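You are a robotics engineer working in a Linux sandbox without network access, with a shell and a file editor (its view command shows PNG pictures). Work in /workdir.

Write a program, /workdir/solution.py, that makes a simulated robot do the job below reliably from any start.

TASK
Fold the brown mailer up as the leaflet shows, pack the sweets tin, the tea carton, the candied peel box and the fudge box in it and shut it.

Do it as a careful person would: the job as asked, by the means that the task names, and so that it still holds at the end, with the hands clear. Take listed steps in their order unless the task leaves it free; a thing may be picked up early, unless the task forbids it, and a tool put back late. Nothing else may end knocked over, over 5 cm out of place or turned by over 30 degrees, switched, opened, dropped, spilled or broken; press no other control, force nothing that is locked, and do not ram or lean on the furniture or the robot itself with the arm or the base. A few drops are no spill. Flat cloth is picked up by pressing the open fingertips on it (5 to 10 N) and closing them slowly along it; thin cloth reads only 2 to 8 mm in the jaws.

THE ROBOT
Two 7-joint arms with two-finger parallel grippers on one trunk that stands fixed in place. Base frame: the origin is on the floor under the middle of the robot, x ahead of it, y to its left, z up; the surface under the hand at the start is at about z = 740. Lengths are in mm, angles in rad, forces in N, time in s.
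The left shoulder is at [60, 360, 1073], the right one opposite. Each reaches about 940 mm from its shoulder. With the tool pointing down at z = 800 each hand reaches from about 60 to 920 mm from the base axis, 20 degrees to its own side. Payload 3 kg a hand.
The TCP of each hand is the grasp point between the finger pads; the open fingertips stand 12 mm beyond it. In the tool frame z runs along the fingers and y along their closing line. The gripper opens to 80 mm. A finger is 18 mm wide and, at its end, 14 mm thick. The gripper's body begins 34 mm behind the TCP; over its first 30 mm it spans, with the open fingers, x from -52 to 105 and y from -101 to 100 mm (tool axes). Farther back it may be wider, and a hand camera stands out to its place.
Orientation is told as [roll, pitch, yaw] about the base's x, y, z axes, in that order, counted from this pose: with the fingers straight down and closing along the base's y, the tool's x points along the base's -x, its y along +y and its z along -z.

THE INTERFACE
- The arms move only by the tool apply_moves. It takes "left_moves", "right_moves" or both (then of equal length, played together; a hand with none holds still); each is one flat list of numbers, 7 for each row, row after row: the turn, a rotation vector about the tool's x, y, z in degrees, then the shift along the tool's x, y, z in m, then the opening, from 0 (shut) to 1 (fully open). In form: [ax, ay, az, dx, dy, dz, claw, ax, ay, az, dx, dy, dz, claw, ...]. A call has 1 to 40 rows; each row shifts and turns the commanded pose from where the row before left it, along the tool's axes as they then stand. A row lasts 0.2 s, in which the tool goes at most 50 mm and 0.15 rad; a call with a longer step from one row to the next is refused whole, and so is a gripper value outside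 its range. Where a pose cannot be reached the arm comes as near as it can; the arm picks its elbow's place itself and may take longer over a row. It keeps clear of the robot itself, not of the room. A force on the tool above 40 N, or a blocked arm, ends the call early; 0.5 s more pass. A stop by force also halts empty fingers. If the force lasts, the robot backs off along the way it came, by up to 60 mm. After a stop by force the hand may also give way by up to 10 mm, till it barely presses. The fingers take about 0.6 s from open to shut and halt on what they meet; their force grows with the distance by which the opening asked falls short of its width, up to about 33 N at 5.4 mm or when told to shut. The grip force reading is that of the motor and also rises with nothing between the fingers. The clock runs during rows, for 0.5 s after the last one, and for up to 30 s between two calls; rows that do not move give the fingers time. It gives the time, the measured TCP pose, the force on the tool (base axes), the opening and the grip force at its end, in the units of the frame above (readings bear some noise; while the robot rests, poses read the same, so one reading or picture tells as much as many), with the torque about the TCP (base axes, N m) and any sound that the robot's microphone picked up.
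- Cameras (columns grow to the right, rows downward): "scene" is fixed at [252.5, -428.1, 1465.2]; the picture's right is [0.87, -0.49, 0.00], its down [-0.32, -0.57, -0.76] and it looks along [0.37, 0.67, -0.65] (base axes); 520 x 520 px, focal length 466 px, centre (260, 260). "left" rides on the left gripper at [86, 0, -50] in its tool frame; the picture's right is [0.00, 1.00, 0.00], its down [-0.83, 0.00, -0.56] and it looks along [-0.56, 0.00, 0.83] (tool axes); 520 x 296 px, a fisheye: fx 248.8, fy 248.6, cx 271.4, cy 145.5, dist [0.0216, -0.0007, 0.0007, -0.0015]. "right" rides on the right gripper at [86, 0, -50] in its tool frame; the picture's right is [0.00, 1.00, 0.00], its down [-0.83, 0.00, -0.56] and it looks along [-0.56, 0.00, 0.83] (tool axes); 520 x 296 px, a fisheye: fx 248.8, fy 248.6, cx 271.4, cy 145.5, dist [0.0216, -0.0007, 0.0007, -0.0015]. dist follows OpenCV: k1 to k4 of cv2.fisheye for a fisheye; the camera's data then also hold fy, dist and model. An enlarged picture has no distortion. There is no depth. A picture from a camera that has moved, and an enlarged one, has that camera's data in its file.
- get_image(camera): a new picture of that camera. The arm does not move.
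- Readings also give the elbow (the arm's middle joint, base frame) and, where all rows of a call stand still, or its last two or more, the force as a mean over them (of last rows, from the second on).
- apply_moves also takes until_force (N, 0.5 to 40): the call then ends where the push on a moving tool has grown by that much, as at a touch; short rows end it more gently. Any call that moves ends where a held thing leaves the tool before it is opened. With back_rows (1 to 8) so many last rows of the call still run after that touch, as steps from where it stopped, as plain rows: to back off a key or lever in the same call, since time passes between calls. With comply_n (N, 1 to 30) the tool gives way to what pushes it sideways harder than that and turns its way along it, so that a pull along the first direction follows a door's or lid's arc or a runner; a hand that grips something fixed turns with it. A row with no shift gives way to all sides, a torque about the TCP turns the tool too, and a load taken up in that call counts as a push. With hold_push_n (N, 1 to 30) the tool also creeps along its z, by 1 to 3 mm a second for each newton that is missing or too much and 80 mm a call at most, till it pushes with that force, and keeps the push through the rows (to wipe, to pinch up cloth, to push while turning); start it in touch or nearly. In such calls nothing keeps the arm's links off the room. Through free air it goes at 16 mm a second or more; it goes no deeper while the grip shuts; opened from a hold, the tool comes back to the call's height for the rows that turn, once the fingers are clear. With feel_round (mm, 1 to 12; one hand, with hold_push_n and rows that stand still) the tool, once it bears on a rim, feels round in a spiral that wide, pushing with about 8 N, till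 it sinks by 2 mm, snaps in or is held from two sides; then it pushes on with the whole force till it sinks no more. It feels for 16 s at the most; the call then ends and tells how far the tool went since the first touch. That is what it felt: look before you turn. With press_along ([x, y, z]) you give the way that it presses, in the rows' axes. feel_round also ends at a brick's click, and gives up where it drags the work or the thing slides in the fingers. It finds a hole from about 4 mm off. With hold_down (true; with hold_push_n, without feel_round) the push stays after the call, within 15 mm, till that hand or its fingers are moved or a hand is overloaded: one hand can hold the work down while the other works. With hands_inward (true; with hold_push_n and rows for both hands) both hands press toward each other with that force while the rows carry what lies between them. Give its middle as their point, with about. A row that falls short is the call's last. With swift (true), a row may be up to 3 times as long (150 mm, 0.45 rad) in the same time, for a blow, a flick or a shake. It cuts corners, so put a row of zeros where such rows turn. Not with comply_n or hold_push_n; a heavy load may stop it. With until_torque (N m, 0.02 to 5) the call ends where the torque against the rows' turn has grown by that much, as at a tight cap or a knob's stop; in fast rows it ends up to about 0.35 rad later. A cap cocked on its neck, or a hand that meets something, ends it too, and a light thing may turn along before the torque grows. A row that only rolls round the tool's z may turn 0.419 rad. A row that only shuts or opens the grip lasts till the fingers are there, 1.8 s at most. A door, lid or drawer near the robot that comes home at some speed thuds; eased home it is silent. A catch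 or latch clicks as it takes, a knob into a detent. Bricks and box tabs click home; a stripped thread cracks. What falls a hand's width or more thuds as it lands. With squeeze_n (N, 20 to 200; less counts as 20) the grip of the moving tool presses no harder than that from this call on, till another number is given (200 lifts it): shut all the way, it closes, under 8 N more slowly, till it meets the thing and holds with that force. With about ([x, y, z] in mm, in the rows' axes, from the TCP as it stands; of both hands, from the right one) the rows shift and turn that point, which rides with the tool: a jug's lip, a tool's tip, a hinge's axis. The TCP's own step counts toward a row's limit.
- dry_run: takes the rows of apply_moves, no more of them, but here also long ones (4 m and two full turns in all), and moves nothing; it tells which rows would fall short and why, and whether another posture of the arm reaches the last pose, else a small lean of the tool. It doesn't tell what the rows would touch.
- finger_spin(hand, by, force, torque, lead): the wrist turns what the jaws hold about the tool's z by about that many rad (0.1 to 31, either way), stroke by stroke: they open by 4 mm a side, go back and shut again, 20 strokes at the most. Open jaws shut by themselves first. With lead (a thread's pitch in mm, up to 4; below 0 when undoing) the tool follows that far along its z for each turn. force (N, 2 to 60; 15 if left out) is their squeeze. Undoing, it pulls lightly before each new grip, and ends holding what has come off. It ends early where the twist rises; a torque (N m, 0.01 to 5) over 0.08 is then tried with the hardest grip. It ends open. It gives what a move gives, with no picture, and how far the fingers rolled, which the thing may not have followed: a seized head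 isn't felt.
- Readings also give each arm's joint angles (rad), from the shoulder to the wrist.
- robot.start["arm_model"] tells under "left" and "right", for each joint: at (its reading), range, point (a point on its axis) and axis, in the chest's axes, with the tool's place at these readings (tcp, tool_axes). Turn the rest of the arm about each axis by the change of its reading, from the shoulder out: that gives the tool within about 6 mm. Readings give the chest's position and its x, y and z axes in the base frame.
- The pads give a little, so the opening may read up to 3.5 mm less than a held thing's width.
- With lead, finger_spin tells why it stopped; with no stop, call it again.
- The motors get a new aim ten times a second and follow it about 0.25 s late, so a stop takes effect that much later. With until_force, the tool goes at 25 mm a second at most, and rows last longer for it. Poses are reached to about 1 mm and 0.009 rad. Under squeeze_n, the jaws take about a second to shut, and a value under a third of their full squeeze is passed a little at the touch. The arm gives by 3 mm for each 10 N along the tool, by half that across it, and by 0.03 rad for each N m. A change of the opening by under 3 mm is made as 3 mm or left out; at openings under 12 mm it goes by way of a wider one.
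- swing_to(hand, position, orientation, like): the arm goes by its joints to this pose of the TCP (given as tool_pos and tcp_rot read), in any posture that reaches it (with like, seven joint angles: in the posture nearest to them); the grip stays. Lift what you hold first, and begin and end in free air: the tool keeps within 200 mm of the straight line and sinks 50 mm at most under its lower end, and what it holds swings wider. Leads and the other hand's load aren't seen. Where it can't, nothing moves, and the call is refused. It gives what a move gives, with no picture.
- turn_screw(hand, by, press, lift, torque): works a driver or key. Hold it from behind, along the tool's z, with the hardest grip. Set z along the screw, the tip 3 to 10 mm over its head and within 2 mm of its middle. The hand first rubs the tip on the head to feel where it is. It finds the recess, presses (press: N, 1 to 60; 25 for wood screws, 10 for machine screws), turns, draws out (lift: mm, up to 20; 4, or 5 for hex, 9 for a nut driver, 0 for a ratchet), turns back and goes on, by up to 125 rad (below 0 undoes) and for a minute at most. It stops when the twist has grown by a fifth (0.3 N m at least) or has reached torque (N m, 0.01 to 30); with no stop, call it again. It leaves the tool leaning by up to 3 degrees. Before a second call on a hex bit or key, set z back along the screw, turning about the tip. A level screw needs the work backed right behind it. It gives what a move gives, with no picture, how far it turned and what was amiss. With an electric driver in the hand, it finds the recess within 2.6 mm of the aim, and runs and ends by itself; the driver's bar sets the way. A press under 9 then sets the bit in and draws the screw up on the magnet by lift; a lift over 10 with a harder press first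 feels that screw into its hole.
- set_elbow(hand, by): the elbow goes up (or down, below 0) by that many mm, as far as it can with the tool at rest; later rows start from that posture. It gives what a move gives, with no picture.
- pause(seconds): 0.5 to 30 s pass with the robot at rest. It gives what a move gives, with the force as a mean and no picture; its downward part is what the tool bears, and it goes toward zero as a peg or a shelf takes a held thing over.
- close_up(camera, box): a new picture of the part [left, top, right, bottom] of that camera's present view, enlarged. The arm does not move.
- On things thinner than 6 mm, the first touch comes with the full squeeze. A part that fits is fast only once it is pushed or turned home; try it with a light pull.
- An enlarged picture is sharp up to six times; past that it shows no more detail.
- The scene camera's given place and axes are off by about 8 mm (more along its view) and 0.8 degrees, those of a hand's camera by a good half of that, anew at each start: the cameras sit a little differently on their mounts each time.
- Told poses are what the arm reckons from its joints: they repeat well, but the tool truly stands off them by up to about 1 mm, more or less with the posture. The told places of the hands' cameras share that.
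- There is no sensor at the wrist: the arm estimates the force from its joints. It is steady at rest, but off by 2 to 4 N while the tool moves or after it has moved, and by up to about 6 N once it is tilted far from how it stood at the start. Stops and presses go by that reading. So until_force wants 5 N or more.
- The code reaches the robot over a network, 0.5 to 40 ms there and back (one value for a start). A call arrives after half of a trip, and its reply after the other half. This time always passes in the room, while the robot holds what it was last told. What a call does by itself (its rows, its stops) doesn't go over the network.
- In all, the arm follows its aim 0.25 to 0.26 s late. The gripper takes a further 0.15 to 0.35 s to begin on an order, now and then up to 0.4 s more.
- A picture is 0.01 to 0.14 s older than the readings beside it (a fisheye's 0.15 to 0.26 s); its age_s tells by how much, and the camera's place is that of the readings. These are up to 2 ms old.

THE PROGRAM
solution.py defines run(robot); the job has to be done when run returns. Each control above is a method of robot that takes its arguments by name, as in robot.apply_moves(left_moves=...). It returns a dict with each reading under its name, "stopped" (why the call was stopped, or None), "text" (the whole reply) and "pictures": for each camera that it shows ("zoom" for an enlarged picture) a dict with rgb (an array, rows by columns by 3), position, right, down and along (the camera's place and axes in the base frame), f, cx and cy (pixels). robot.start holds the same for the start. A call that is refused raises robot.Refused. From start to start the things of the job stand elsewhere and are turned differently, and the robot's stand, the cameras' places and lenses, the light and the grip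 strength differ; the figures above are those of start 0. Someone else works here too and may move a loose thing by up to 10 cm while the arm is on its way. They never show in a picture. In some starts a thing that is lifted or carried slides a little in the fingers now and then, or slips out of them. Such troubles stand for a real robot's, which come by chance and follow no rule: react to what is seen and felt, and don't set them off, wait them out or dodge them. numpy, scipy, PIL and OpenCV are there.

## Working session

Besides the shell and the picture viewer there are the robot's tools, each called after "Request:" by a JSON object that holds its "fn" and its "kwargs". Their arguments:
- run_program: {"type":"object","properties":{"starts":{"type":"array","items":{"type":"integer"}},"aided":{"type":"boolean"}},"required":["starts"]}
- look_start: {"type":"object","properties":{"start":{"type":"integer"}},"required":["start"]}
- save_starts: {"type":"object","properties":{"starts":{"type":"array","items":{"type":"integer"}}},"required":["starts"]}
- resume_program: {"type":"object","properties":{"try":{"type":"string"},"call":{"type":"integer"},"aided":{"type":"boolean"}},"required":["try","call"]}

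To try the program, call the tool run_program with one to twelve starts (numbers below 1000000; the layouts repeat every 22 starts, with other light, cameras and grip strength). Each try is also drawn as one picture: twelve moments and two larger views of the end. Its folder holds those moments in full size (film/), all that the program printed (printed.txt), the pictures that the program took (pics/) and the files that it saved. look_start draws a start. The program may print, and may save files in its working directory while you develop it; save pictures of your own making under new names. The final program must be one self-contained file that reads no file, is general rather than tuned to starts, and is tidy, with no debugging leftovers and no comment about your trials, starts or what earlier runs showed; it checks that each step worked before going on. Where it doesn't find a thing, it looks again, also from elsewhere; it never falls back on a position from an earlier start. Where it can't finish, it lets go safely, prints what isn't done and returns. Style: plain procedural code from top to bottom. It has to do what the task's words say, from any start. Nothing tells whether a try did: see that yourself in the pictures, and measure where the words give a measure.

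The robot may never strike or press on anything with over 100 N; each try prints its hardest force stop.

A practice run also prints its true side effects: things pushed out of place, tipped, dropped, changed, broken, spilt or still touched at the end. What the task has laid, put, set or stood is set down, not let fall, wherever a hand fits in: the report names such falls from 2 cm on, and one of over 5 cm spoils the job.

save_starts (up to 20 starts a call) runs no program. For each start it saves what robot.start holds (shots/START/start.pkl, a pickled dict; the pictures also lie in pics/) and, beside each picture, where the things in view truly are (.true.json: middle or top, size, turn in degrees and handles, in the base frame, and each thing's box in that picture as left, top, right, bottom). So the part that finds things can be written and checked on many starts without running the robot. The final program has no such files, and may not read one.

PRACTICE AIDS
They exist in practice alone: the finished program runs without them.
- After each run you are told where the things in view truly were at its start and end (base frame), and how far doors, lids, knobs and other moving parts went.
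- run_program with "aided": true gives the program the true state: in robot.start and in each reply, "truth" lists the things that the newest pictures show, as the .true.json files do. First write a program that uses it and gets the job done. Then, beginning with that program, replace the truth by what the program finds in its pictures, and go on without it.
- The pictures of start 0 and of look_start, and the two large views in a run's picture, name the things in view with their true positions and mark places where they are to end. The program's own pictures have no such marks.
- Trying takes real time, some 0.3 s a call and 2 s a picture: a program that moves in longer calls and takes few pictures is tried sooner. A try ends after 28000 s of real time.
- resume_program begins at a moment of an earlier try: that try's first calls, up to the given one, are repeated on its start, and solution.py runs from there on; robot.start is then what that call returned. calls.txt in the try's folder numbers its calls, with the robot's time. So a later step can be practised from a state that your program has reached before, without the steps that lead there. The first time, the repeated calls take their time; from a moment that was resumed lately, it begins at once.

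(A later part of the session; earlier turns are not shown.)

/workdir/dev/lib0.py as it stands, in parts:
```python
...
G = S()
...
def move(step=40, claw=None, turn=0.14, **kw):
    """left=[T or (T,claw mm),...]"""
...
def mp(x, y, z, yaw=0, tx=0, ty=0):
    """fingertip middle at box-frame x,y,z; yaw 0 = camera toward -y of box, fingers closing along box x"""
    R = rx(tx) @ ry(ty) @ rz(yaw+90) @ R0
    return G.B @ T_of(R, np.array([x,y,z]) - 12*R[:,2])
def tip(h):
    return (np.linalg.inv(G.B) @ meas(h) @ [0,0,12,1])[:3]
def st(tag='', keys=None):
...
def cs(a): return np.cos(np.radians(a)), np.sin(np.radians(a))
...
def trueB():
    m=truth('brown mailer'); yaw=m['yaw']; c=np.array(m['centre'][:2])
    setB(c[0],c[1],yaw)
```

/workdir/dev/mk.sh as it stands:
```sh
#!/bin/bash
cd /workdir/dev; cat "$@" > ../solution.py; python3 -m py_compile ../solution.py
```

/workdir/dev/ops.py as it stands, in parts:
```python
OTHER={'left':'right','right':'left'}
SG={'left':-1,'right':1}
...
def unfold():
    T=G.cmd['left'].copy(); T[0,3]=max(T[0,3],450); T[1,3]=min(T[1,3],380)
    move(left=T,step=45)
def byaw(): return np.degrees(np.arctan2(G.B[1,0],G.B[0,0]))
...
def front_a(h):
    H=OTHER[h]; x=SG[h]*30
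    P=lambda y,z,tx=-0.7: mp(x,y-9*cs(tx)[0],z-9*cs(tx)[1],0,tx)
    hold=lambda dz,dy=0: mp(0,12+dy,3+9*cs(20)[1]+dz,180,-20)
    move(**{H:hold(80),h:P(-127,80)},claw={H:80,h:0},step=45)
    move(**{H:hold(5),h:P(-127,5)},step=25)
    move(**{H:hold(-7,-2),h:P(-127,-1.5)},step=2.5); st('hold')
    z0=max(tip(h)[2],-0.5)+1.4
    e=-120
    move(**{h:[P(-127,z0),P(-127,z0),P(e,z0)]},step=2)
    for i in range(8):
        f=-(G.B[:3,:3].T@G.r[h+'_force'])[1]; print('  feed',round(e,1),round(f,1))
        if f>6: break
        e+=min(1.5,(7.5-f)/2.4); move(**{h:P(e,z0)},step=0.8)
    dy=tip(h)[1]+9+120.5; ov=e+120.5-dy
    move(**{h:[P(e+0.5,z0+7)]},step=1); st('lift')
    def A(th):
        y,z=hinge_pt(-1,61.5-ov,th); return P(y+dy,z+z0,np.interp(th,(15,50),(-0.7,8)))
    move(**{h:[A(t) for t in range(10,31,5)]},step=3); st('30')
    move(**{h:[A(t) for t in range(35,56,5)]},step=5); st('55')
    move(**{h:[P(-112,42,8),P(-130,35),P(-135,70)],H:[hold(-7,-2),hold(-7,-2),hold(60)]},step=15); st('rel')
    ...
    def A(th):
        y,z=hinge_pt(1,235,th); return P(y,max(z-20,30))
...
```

```bash
cd /workdir; python3 - <<'E'
s=open('dev/ops.py').read()
s=s.replace("hold=lambda dz,dy=0: mp(0,12+dy,3+9*cs(20)[1]+dz,180,-20)","hold=lambda dz,dy=0: mp(0,12+dy,3+9*cs(15)[1]+dz,180,-15)")
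s=s.replace("move(**{H:hold(-7,-2),h:P(-127,-1.5)},step=2.5); st('hold')\n    z0=max(tip(h)[2],-0.5)+1.4\n    e=-120","move(**{H:hold(-8,-2),h:P(-127,-1.5)},step=2.5)\n    z0=max(tip(h)[2],-0.5)+1.6\n    e=-120")
s=s.replace("""; print('  feed',round(e,1),round(f,1))
        if f>6: break
        e+=min(1.5,(7.5-f)/2.4)""","""
        if f>8: break
        e+=min(2,(9.5-f)/1.8)""")
s=s.replace("""    dy=tip(h)[1]+9+120.5; ov=e+120.5-dy
    move(**{h:[P(e+0.5,z0+7)]},step=1); st('lift')""","""    dy=tip(h)[1]+9+120.5; ov=e+120.5-dy; st(f'fed {e:.1f} {ov:.1f}')
    move(**{h:[P(e+0.5,z0+7)]},step=1); st('lift')""")
s=s.replace("""    move(**{h:[A(t) for t in range(10,31,5)]},step=3); st('30')
    move(**{h:[A(t) for t in range(35,56,5)]},step=5); st('55')""","""    move(**{h:[A(t) for t in range(10,31,5)]},step=1.4); st('30')
    move(**{h:[A(t) for t in range(35,56,5)]},step=2); st('55')""")
open('dev/ops.py','w').write(s)
E
cat > dev/e18.py <<'E'
def prep():
    trueB(); unfold()
    h='right' if byaw()>-122 else 'left'; H=OTHER[h]
    move(**{H:mp(SG[H]*120,90,230,SG[H]*100),h:mp(SG[h]*150,-120,230,0)},step=45)
    return h,H
def main(robot):
    h,H=prep()
    front_a(h); print(G.r['left_elbow'])
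E
sh dev/mk.sh lib0.py ops.py e18.py
```

```text
(no output)
```

Request:
{"fn": "run_program", "kwargs": {"starts": [0,5,7,19], "aided": true}}

```text
start 0: the program ran to its end; ended at 15 s after 8 calls; force stops 1, the hardest at 40 N; side effects: gift box is still touched; picture: runs/047_start0/film.png
truly, at the start (base frame, mm): brown mailer middle [474.0, 84.0, 741.0], turned -110.0 degrees; sweets tin middle [402.0, 426.0, 750.0], turned -148.0 degrees; brown mailer inside top [478.0, 83.0, 743.0], turned -110.0 degrees; tea carton middle [516.0, 421.0, 750.0], turned -43.0 degrees; candied peel box middle [775.0, 338.0, 749.0], turned -84.0 degrees; fudge box middle [625.0, 376.0, 750.0], turned 46.0 degrees; brown mailer front wall middle [390.0, 116.0, 741.0], turned to 0.0 degrees (shut 90.0, open 0.0); brown mailer right front ear middle [350.0, 6.0, 741.0], turned to -0.0 degrees (shut 90.0, open 0.0); brown mailer right outer wall middle [431.0, -33.0, 741.0], turned to -0.0 degrees (shut 90.0, open 0.0); brown mailer right wall top middle [419.0, -66.0, 741.0], turned to 0.0 degrees (shut 90.0, open 0.0); brown mailer back wall middle [559.0, 53.0, 741.0], turned to -0.0 degrees (shut 90.0, open 0.0); brown mailer right inner wall middle [407.0, -98.0, 741.0], turned to 0.0 degrees (shut 90.0, open 0.0); brown mailer right back ear middle [517.0, -56.0, 741.0], turned to 0.0 degrees (shut 90.0, open 0.0); brown mailer left front ear middle [431.0, 224.0, 741.0], turned to -0.0 degrees (shut 90.0, open 0.0); brown mailer left outer wall middle [518.0, 201.0, 741.0], turned to -0.0 degrees (shut 90.0, open 0.0); brown mailer left wall top middle [530.0, 234.0, 741.0], turned to 0.0 degrees (shut 90.0, open 0.0)
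truly, at the end (base frame, mm): brown mailer middle [476.0, 83.0, 741.0], turned -110.0 degrees; sweets tin middle [402.0, 426.0, 750.0], turned -148.0 degrees; brown mailer inside top [480.0, 82.0, 743.0], turned -110.0 degrees; tea carton middle [516.0, 421.0, 750.0], turned -43.0 degrees; candied peel box middle [775.0, 338.0, 749.0], turned -84.0 degrees; fudge box middle [625.0, 376.0, 750.0], turned 46.0 degrees; brown mailer front wall middle [392.0, 114.0, 741.0], turned to 0.0 degrees (shut 90.0, open 0.0); brown mailer back wall middle [561.0, 52.0, 742.0], turned to 0.0 degrees (shut 90.0, open 0.0); brown mailer right front ear middle [352.0, 5.0, 742.0], turned to 0.0 degrees (shut 90.0, open 0.0); brown mailer right outer wall middle [433.0, -34.0, 742.0], turned to 0.0 degrees (shut 90.0, open 0.0); brown mailer left outer wall middle [519.0, 200.0, 742.0], turned to 0.4 degrees (shut 90.0, open 0.0); brown mailer right back ear middle [520.0, -57.0, 742.0], turned to 0.0 degrees (shut 90.0, open 0.0); brown mailer left back ear middle [600.0, 161.0, 742.0], turned to 0.0 degrees (shut 90.0, open 0.0); brown mailer left front ear middle [433.0, 223.0, 741.0], turned to 0.0 degrees (shut 90.0, open 0.0); brown mailer right wall top middle [421.0, -67.0, 742.0], turned to -0.0 degrees (shut 90.0, open 0.0); brown mailer left wall top middle [532.0, 233.0, 742.0], turned to -0.0 degrees (shut 90.0, open 0.0)
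truly, parts that move: brown mailer front wall turns from 90 (shut) to 0 (open) degrees: 0 at the start, 0 to 0 on the way, 0 at the end; brown mailer right front ear turns from 90 (shut) to 0 (open) degrees: -0 at the start, -0 to -0 on the way, 0 at the end; brown mailer right outer wall turns from 90 (shut) to 0 (open) degrees: -0 at the start, -0 to -0 on the way, 0 at the end; brown mailer right wall top turns from 90 (shut) to 0 (open) degrees: 0 at the start, 0 to 0 on the way, -0 at the end; brown mailer back wall turns from 90 (shut) to 0 (open) degrees: -0 at the start, -0 to -0 on the way, 0 at the end; brown mailer right inner wall turns from 90 (shut) to 0 (open) degrees: 0 at the start, 0 to 0 on the way, 0 at the end; brown mailer right back ear turns from 90 (shut) to 0 (open) degrees: 0 at the start, 0 to 0 on the way, 0 at the end; brown mailer left front ear turns from 90 (shut) to 0 (open) degrees: -0 at the start, -0 to -0 on the way, 0 at the end
STOPPED stopped in row 3 (left hand): the force on the tool passed its limit at 40 N (the readings are from after the stop); the commanded pose is now the measured one ['stops so far: 1, the hardest at 40 N', 'stopped in row 3 (left hand): the force on the tool passed its limit at 40 N (the readings are from after the stop); the commanded pose is now the measured one']
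[fail] t=15.5 |l [ 0.3 13.   6.2] F[ 0 -3  7] o80.0/0 |r [  30.9 -128.7    2. ] F[ 0  2 -1] o0.0/26  M[0.3 2.2 1. ] -110/0
aborted

start 5: the program ran to its end; ended at 16 s after 9 calls; force stops 0; side effects: gift box is still touched; picture: runs/047_start5/film.png
truly, at the start (base frame, mm): brown mailer middle [518.0, 119.0, 741.0], turned -86.0 degrees; sweets tin middle [437.0, 539.0, 750.0], turned -26.0 degrees; brown mailer inside top [522.0, 119.0, 743.0], turned -86.0 degrees; tea carton middle [450.0, 412.0, 750.0], turned 154.0 degrees; candied peel box middle [604.0, 364.0, 749.0], turned 148.0 degrees; fudge box middle [546.0, 528.0, 750.0], turned 145.0 degrees; brown mailer front wall middle [428.0, 113.0, 741.0], turned to 0.0 degrees (shut 90.0, open 0.0); brown mailer right front ear middle [437.0, -3.0, 741.0], turned to -0.0 degrees (shut 90.0, open 0.0); brown mailer right outer wall middle [527.0, -6.0, 741.0], turned to -0.0 degrees (shut 90.0, open 0.0); brown mailer right wall top middle [529.0, -41.0, 741.0], turned to 0.0 degrees (shut 90.0, open 0.0); brown mailer back wall middle [609.0, 125.0, 741.0], turned to -0.0 degrees (shut 90.0, open 0.0); brown mailer right back ear middle [615.0, 9.0, 741.0], turned to 0.0 degrees (shut 90.0, open 0.0); brown mailer right inner wall middle [531.0, -75.0, 741.0], turned to 0.0 degrees (shut 90.0, open 0.0); brown mailer left front ear middle [422.0, 229.0, 741.0], turned to -0.0 degrees (shut 90.0, open 0.0); brown mailer left outer wall middle [510.0, 244.0, 741.0], turned to -0.0 degrees (shut 90.0, open 0.0); brown mailer left back ear middle [600.0, 241.0, 741.0], turned to 0.0 degrees (shut 90.0, open 0.0)
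truly, at the end (base frame, mm): brown mailer middle [519.0, 119.0, 741.0], turned -86.0 degrees; sweets tin middle [437.0, 539.0, 750.0], turned -26.0 degrees; brown mailer inside top [523.0, 119.0, 743.0], turned -86.0 degrees; tea carton middle [450.0, 412.0, 750.0], turned 154.0 degrees; candied peel box middle [604.0, 364.0, 749.0], turned 148.0 degrees; fudge box middle [546.0, 528.0, 750.0], turned 145.0 degrees; brown mailer front wall middle [429.0, 113.0, 742.0], turned to 0.0 degrees (shut 90.0, open 0.0); brown mailer back wall middle [609.0, 125.0, 741.0], turned to 0.0 degrees (shut 90.0, open 0.0); brown mailer right front ear middle [437.0, -3.0, 742.0], turned to 0.0 degrees (shut 90.0, open 0.0); brown mailer left outer wall middle [510.0, 243.0, 741.0], turned to 0.0 degrees (shut 90.0, open 0.0); brown mailer right outer wall middle [527.0, -6.0, 741.0], turned to 0.0 degrees (shut 90.0, open 0.0); brown mailer left back ear middle [600.0, 240.0, 741.0], turned to 0.0 degrees (shut 90.0, open 0.0); brown mailer right back ear middle [615.0, 9.0, 741.0], turned to 0.0 degrees (shut 90.0, open 0.0); brown mailer left front ear middle [422.0, 229.0, 742.0], turned to 0.0 degrees (shut 90.0, open 0.0); brown mailer left wall top middle [508.0, 278.0, 742.0], turned to -0.0 degrees (shut 90.0, open 0.0); brown mailer right wall top middle [529.0, -41.0, 742.0], turned to -0.0 degrees (shut 90.0, open 0.0)
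truly, parts that move: brown mailer front wall turns from 90 (shut) to 0 (open) degrees: 0 at the start, 0 to 0 on the way, 0 at the end; brown mailer right front ear turns from 90 (shut) to 0 (open) degrees: -0 at the start, -0 to -0 on the way, 0 at the end; brown mailer right outer wall turns from 90 (shut) to 0 (open) degrees: -0 at the start, -0 to -0 on the way, 0 at the end; brown mailer right wall top turns from 90 (shut) to 0 (open) degrees: 0 at the start, 0 to 0 on the way, -0 at the end; brown mailer back wall turns from 90 (shut) to 0 (open) degrees: -0 at the start, -0 to -0 on the way, 0 at the end; brown mailer right back ear turns from 90 (shut) to 0 (open) degrees: 0 at the start, 0 to 0 on the way, 0 at the end; brown mailer right inner wall turns from 90 (shut) to 0 (open) degrees: 0 at the start, 0 to 0 on the way, 0 at the end; brown mailer left front ear turns from 90 (shut) to 0 (open) degrees: -0 at the start, -0 to -0 on the way, 0 at the end
SHORT right [-8.4 -0.8  1.5]
[fail] t=16.1 |l [ 0.1 11.1  5.2] F[-6 -4 20] o80.0/0 |r [  30.2 -131.5    3.8] F[-1  0 -1] o0.0/17  M[0.1 1.  1. ] -86/0
aborted

start 7: the program ran to its end; ended at 4 s after 2 calls; force stops 0; side effects: none; picture: runs/047_start7/film.png
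truly, at the start (base frame, mm): brown mailer middle [670.0, 107.0, 741.0], turned 20.0 degrees; sweets tin middle [487.0, 434.0, 750.0], turned 136.0 degrees; brown mailer inside top [668.0, 111.0, 743.0], turned 20.0 degrees; tea carton middle [794.0, 498.0, 750.0], turned 18.0 degrees; candied peel box middle [626.0, 461.0, 749.0], turned -33.0 degrees; fudge box middle [758.0, 399.0, 750.0], turned -88.0 degrees; brown mailer left inner wall middle [487.0, 40.0, 741.0], turned to 0.0 degrees (shut 90.0, open 0.0); brown mailer tuck flap middle [578.0, 355.0, 741.0], turned to -0.0 degrees (shut 90.0, open 0.0); brown mailer left wall top middle [520.0, 52.0, 741.0], turned to 0.0 degrees (shut 90.0, open 0.0); brown mailer left lid wing middle [508.0, 239.0, 741.0], turned to 0.0 degrees (shut 90.0, open 0.0); brown mailer left outer wall middle [552.0, 64.0, 741.0], turned to -0.0 degrees (shut 90.0, open 0.0); brown mailer left front ear middle [592.0, -17.0, 741.0], turned to -0.0 degrees (shut 90.0, open 0.0); brown mailer left back ear middle [530.0, 150.0, 741.0], turned to 0.0 degrees (shut 90.0, open 0.0); brown mailer lid middle [607.0, 275.0, 741.0], turned to -0.0 degrees (shut 90.0, open 0.0); brown mailer front wall middle [701.0, 23.0, 741.0], turned to 0.0 degrees (shut 90.0, open 0.0); holder side middle [475.0, -235.0, 766.0], turned -90.0 degrees
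truly, at the end (base frame, mm): brown mailer middle [670.0, 107.0, 741.0], turned 20.0 degrees; sweets tin middle [487.0, 434.0, 750.0], turned 136.0 degrees; brown mailer inside top [668.0, 111.0, 743.0], turned 20.0 degrees; tea carton middle [794.0, 498.0, 750.0], turned 18.0 degrees; candied peel box middle [626.0, 461.0, 749.0], turned -33.0 degrees; fudge box middle [758.0, 399.0, 750.0], turned -88.0 degrees; brown mailer left lid wing middle [508.0, 239.0, 741.0], turned to 0.0 degrees (shut 90.0, open 0.0); brown mailer left back ear middle [530.0, 150.0, 741.0], turned to 0.0 degrees (shut 90.0, open 0.0); brown mailer front wall middle [701.0, 23.0, 741.0], turned to 0.0 degrees (shut 90.0, open 0.0); brown mailer right front ear middle [809.0, 64.0, 741.0], turned to -0.0 degrees (shut 90.0, open 0.0); brown mailer lid middle [607.0, 275.0, 741.0], turned to -0.0 degrees (shut 90.0, open 0.0); brown mailer back wall middle [638.0, 192.0, 741.0], turned to -0.0 degrees (shut 90.0, open 0.0); brown mailer left outer wall middle [552.0, 64.0, 741.0], turned to -0.0 degrees (shut 90.0, open 0.0); brown mailer left wall top middle [520.0, 52.0, 741.0], turned to 0.0 degrees (shut 90.0, open 0.0); brown mailer right outer wall middle [787.0, 151.0, 741.0], turned to -0.0 degrees (shut 90.0, open 0.0); brown mailer left inner wall middle [487.0, 40.0, 741.0], turned to 0.0 degrees (shut 90.0, open 0.0)
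truly, parts that move: brown mailer left inner wall turns from 90 (shut) to 0 (open) degrees: 0 at the start, 0 to 0 on the way, 0 at the end; brown mailer tuck flap turns from 90 (shut) to 0 (open) degrees: -0 at the start, -0 to -0 on the way, -0 at the end; brown mailer left wall top turns from 90 (shut) to 0 (open) degrees: 0 at the start, 0 to 0 on the way, 0 at the end; brown mailer left lid wing turns from 90 (shut) to 0 (open) degrees: 0 at the start, 0 to 0 on the way, 0 at the end; brown mailer left outer wall turns from 90 (shut) to 0 (open) degrees: -0 at the start, -0 to -0 on the way, -0 at the end; brown mailer left front ear turns from 90 (shut) to 0 (open) degrees: -0 at the start, -0 to -0 on the way, -0 at the end; brown mailer left back ear turns from 90 (shut) to 0 (open) degrees: 0 at the start, 0 to 0 on the way, 0 at the end; brown mailer lid turns from 90 (shut) to 0 (open) degrees: -0 at the start, -0 to -0 on the way, -0 at the end
   NOTE ['right hand out of reach, approached as far as the arm can: row 11 (row 11: the arm is stretched; short by 27.0 mm and 0.14 rad)']
SHORT left [-16.2  49.3   5.1]
[fail] t=4.1  M[-0.  0.  1.] 20/0
aborted

start 19: the program ran to its end; ended at 12 s after 7 calls; force stops 1, the hardest at 40 N; side effects: gift box is still touched; picture: runs/047_start19/film.png
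truly, at the start (base frame, mm): brown mailer middle [514.0, 139.0, 741.0], turned -127.0 degrees; sweets tin middle [491.0, 375.0, 750.0], turned 162.0 degrees; brown mailer inside top [517.0, 136.0, 743.0], turned -127.0 degrees; tea carton middle [506.0, 478.0, 750.0], turned -90.0 degrees; candied peel box middle [650.0, 467.0, 749.0], turned -75.0 degrees; fudge box middle [769.0, 449.0, 750.0], turned 81.0 degrees; brown mailer right outer wall middle [439.0, 39.0, 742.0], turned to 0.0 degrees (shut 90.0, open 0.0); brown mailer right back ear middle [515.0, -8.0, 742.0], turned to -0.0 degrees (shut 90.0, open 0.0); brown mailer right wall top middle [418.0, 11.0, 742.0], turned to 0.0 degrees (shut 90.0, open 0.0); brown mailer back wall middle [586.0, 84.0, 742.0], turned to 0.1 degrees (shut 90.0, open 0.0); brown mailer right inner wall middle [397.0, -16.0, 742.0], turned to -0.0 degrees (shut 90.0, open 0.0); brown mailer right front ear middle [373.0, 100.0, 742.0], turned to 0.0 degrees (shut 90.0, open 0.0); brown mailer front wall middle [442.0, 193.0, 741.0], turned to 0.0 degrees (shut 90.0, open 0.0); brown mailer right lid wing middle [594.0, -54.0, 742.0], turned to -0.0 degrees (shut 90.0, open 0.0); brown mailer lid middle [657.0, 31.0, 742.0], turned to 0.2 degrees (shut 90.0, open 0.0); brown mailer left outer wall middle [590.0, 238.0, 742.0], turned to 0.0 degrees (shut 90.0, open 0.0)
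truly, at the end (base frame, mm): brown mailer middle [517.0, 138.0, 741.0], turned -127.0 degrees; sweets tin middle [491.0, 375.0, 750.0], turned 162.0 degrees; brown mailer inside top [520.0, 136.0, 743.0], turned -127.0 degrees; tea carton middle [506.0, 478.0, 750.0], turned -90.0 degrees; candied peel box middle [650.0, 467.0, 749.0], turned -75.0 degrees; fudge box middle [769.0, 449.0, 750.0], turned 81.0 degrees; brown mailer front wall middle [445.0, 193.0, 742.0], turned to 0.1 degrees (shut 90.0, open 0.0); brown mailer back wall middle [589.0, 84.0, 742.0], turned to 0.1 degrees (shut 90.0, open 0.0); brown mailer left front ear middle [516.0, 285.0, 742.0], turned to 0.0 degrees (shut 90.0, open 0.0); brown mailer right outer wall middle [441.0, 39.0, 742.0], turned to 0.0 degrees (shut 90.0, open 0.0); brown mailer left outer wall middle [592.0, 238.0, 742.0], turned to 0.0 degrees (shut 90.0, open 0.0); brown mailer right back ear middle [518.0, -8.0, 742.0], turned to 0.0 degrees (shut 90.0, open 0.0); brown mailer left back ear middle [658.0, 177.0, 742.0], turned to 0.0 degrees (shut 90.0, open 0.0); brown mailer right front ear middle [375.0, 99.0, 742.0], turned to 0.0 degrees (shut 90.0, open 0.0); brown mailer right wall top middle [420.0, 11.0, 742.0], turned to -0.0 degrees (shut 90.0, open 0.0); brown mailer left wall top middle [613.0, 266.0, 742.0], turned to 0.0 degrees (shut 90.0, open 0.0)
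truly, parts that move: brown mailer right outer wall turns from 90 (shut) to 0 (open) degrees: 0 at the start, 0 to 0 on the way, 0 at the end; brown mailer right back ear turns from 90 (shut) to 0 (open) degrees: -0 at the start, -0 to -0 on the way, 0 at the end; brown mailer right wall top turns from 90 (shut) to 0 (open) degrees: 0 at the start, 0 to 0 on the way, -0 at the end; brown mailer back wall turns from 90 (shut) to 0 (open) degrees: 0.1 at the start, 0.1 to 0.1 on the way, 0.1 at the end; brown mailer right inner wall turns from 90 (shut) to 0 (open) degrees: -0 at the start, -0 to -0 on the way, -0 at the end; brown mailer right front ear turns from 90 (shut) to 0 (open) degrees: 0 at the start, 0 to 0 on the way, 0 at the end; brown mailer front wall turns from 90 (shut) to 0 (open) degrees: 0 at the start, 0 to 0.1 on the way, 0.1 at the end; brown mailer right lid wing turns from 90 (shut) to 0 (open) degrees: -0 at the start, -0 to -0 on the way, -0 at the end
STOPPED stopped in row 3 (right hand): the force on the tool passed its limit at 40 N (the readings are from after the stop); the commanded pose is now the measured one ['stops so far: 1, the hardest at 40 N', 'stopped in row 3 (right hand): the force on the tool passed its limit at 40 N (the readings are from after the stop); the commanded pose is now the measured one']
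[fail] t=12.2 |l [ -30.  -130.1    1.3] F[-1  0  1] o0.0/19 |r [-1.2 12.   5.6] F[-2 -1  1] o80.0/0  M[-1.  3.  1.] -127/0
aborted
```

```bash
cd /workdir; ls; ls dev; cat dev/lib0.py
```

```text
__pycache__
dev
pics
runs
shots
solution.py
start0
e1.py
e10.py
e11.py
e12.py
e13.py
e14.py
e15.py
e16.py
e17.py
e18.py
e2.py
e3.py
e4.py
e5.py
e6.py
e7.py
e8.py
e9.py
kin.py
lib0.py
mk.sh
ops.py
rect.py
top.py
import numpy as np, time, pickle
from scipy.spatial.transform import Rotation as Rot
from PIL import Image
np.set_printoptions(precision=1, suppress=True, linewidth=200)
R0 = np.diag([-1., 1., -1.])
class S: pass
class Abort(Exception): pass
G = S()
def T_of(R, p):
    T = np.eye(4); T[:3,:3] = R; T[:3,3] = p; return T
def meas(h, r=None):
    r = r or G.r
    return T_of(Rot.from_euler('xyz', r[h+'_tcp_rot']).as_matrix() @ R0, r[h+'_tool_pos'])
def init(robot):
    G.robot = robot; G.r = robot.start
    G.cmd = {h: meas(h) for h in ('left','right')}
    G.claw = {h: float(np.clip(G.r[h+'_opening']/80,0,1)) for h in ('left','right')}
def rz(d): return Rot.from_euler('z', d, degrees=True).as_matrix()
def ry(d): return Rot.from_euler('y', d, degrees=True).as_matrix()
def rx(d): return Rot.from_euler('x', d, degrees=True).as_matrix()
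def interp(A, B, t):
    rv = Rot.from_matrix(A[:3,:3].T @ B[:3,:3]).as_rotvec()
    return T_of(A[:3,:3] @ Rot.from_rotvec(rv*t).as_matrix(), A[:3,3]*(1-t)+B[:3,3]*t)
def nsteps(A, B, step, turn=0.14):
    a = np.linalg.norm(Rot.from_matrix(A[:3,:3].T @ B[:3,:3]).as_rotvec())
    return max(1, int(np.ceil(max(np.linalg.norm(A[:3,3]-B[:3,3])/step, a/turn)-1e-6)))
def row(A, B, claw):
    D = np.linalg.inv(A) @ B
    return list(np.degrees(Rot.from_matrix(D[:3,:3]).as_rotvec())) + list(D[:3,3]/1000) + [float(claw)]
def move(step=40, claw=None, turn=0.14, **kw):
    """left=[T or (T,claw mm),...]"""
    paths = {h: kw.pop(h) for h in ('left','right') if h in kw}
    paths = {h: (p if isinstance(p, list) else [p]) for h, p in paths.items()}
    if claw is not None:
        for h in paths: G.claw[h] = (claw[h] if isinstance(claw, dict) else claw)/80
    n = max(len(p) for p in paths.values())
    seq = {h: [(G.cmd[h], G.claw[h])] for h in paths}
    for i in range(n):
        goal = {}
        for h in paths:
            g = paths[h][min(i,len(paths[h])-1)]
            goal[h] = (g[0], g[1]/80) if isinstance(g, tuple) else (g, seq[h][-1][1])
        k = max(nsteps(seq[h][-1][0], goal[h][0], step, turn) for h in paths)
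        for h in paths:
            A,c = seq[h][-1]
            seq[h] += [(interp(A, goal[h][0], (j+1)/k), float(np.clip(c+(goal[h][1]-c)*(j+1)/k,0,1))) for j in range(k)]
    m = len(next(iter(seq.values())))-1
    for a in range(0, m, 40):
        b = min(m, a+40)
        args = {h+'_moves': [float(v) for j in range(a,b) for v in row(seq[h][j][0], seq[h][j+1][0], seq[h][j+1][1])] for h in paths}
        G.r = G.robot.apply_moves(**args, **kw); G.n+=1
        for h in paths: G.cmd[h], G.claw[h] = seq[h][b]
        open('log.txt','a').write(repr({k:v for k,v in G.r.items() if k not in('pictures','truth','text')})+'\n')
        ex=[l for l in G.r['text'].split('\n') if l and not l.startswith(('clock','left_','right_','chest','left joints','right joints'))]
        if ex and not G.r['stopped']: print('   NOTE', ex)
        if G.r['stopped']:
            print('STOPPED', G.r['stopped'], ex)
            for h in G.cmd: G.cmd[h] = meas(h)
            if 'limit' in G.r['stopped'] or 'block' in G.r['stopped']: st('fail'); raise Abort()
            break
        for h in paths:
            e = meas(h)[:3,3]-G.cmd[h][:3,3]
            if np.linalg.norm(e) > 6+0.7*np.linalg.norm(G.r[h+'_force']):
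                print('SHORT', h, e); st('fail'); raise Abort()
    return G.r
G.n=0
def truth(name, r=None):
    for t in (r or G.r).get('truth', []):
        if t['name'] == name: return t
def angles(r=None):
    return {t['name'][13:]: t['now'] for t in (r or G.r).get('truth', []) if 'now' in t and t['name'].startswith('brown')}
def show(tag=''):
    r = G.r
    s = f"[{tag}] t={r['clock']}"
    for h in ('left','right'):
        s += f" | {h[0]} err {meas(h)[:3,3]-G.cmd[h][:3,3]} F {np.array(r[h+'_force'])} o {r[h+'_opening']}"
    print(s)
def mp(x, y, z, yaw=0, tx=0, ty=0):
    """fingertip middle at box-frame x,y,z; yaw 0 = camera toward -y of box, fingers closing along box x"""
    R = rx(tx) @ ry(ty) @ rz(yaw+90) @ R0
    return G.B @ T_of(R, np.array([x,y,z]) - 12*R[:,2])
def tip(h):
    return (np.linalg.inv(G.B) @ meas(h) @ [0,0,12,1])[:3]
def st(tag='', keys=None):
    r = G.r; s = f"[{tag}] t={r['clock']}"
    for h in ('left','right'):
        if tip(h)[2]<230 or h in getattr(G,'show',()): s += f" |{h[0]} {tip(h)} F{np.round(G.B[:3,:3].T@np.array(r[h+'_force'])).astype(int)} o{r[h+'_opening']:.1f}/{r[h+'_gripper_force']:.0f}"
    a = angles()
    s += ' '+' '.join(f"{''.join(w[0] for w in k.split())}={v:.0f}" for k,v in a.items() if abs(v)>0.4)
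    m = truth('brown mailer')
    if m: s += f" M{(np.linalg.inv(G.B)@(m['centre']+[1]))[:3]} {m['yaw']:.0f}/{m['tilt']}"
    print(s)
def setB(x,y,yaw): G.B = T_of(rz(yaw), [x,y,740])
def proj(c,P):
    d=np.array(P)-np.array(c['position']); return c['f']*(d@c['right'])/(d@c['along'])+c['cx'], c['f']*(d@c['down'])/(d@c['along'])+c['cy']
G.ims=[]
def snap(x=0,y=0,z=30,w=90):
    sc = G.sc; u,v = proj(sc,(G.B@[x,y,z,1])[:3])
    u=np.clip(u,w,520-w); v=np.clip(v,w,520-w)
    G.ims.append(G.robot.close_up(camera='scene', box=[int(u-w),int(v-w),int(u+w),int(v+w)])['pictures']['zoom']['rgb'])
def sheet(name='sheet.png', n=3):
    ims=list(G.ims)
    while len(ims)%n: ims.append(np.zeros_like(ims[0]))
    Image.fromarray(np.vstack([np.hstack(ims[i:i+n]) for i in range(0,len(ims),n)])).save(name)
def cs(a): return np.cos(np.radians(a)), np.sin(np.radians(a))
def dry(**paths):
    args={}
    for h,p in paths.items():
        seq=[G.cmd[h]]+(p if isinstance(p,list) else [p])
        args[h+'_moves']=[float(v) for j in range(len(seq)-1) for v in row(seq[j],seq[j+1],G.claw[h])]
    return G.robot.dry_run(**args)

def run(robot):
    init(robot); G.sc=robot.start['pictures'].get('scene') or robot.get_image(camera='scene')['pictures']['scene']
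    try: main(robot)
    except Abort: print('aborted')
    if G.ims: sheet()
def trueB():
    m=truth('brown mailer'); yaw=m['yaw']; c=np.array(m['centre'][:2])
    setB(c[0],c[1],yaw)
```

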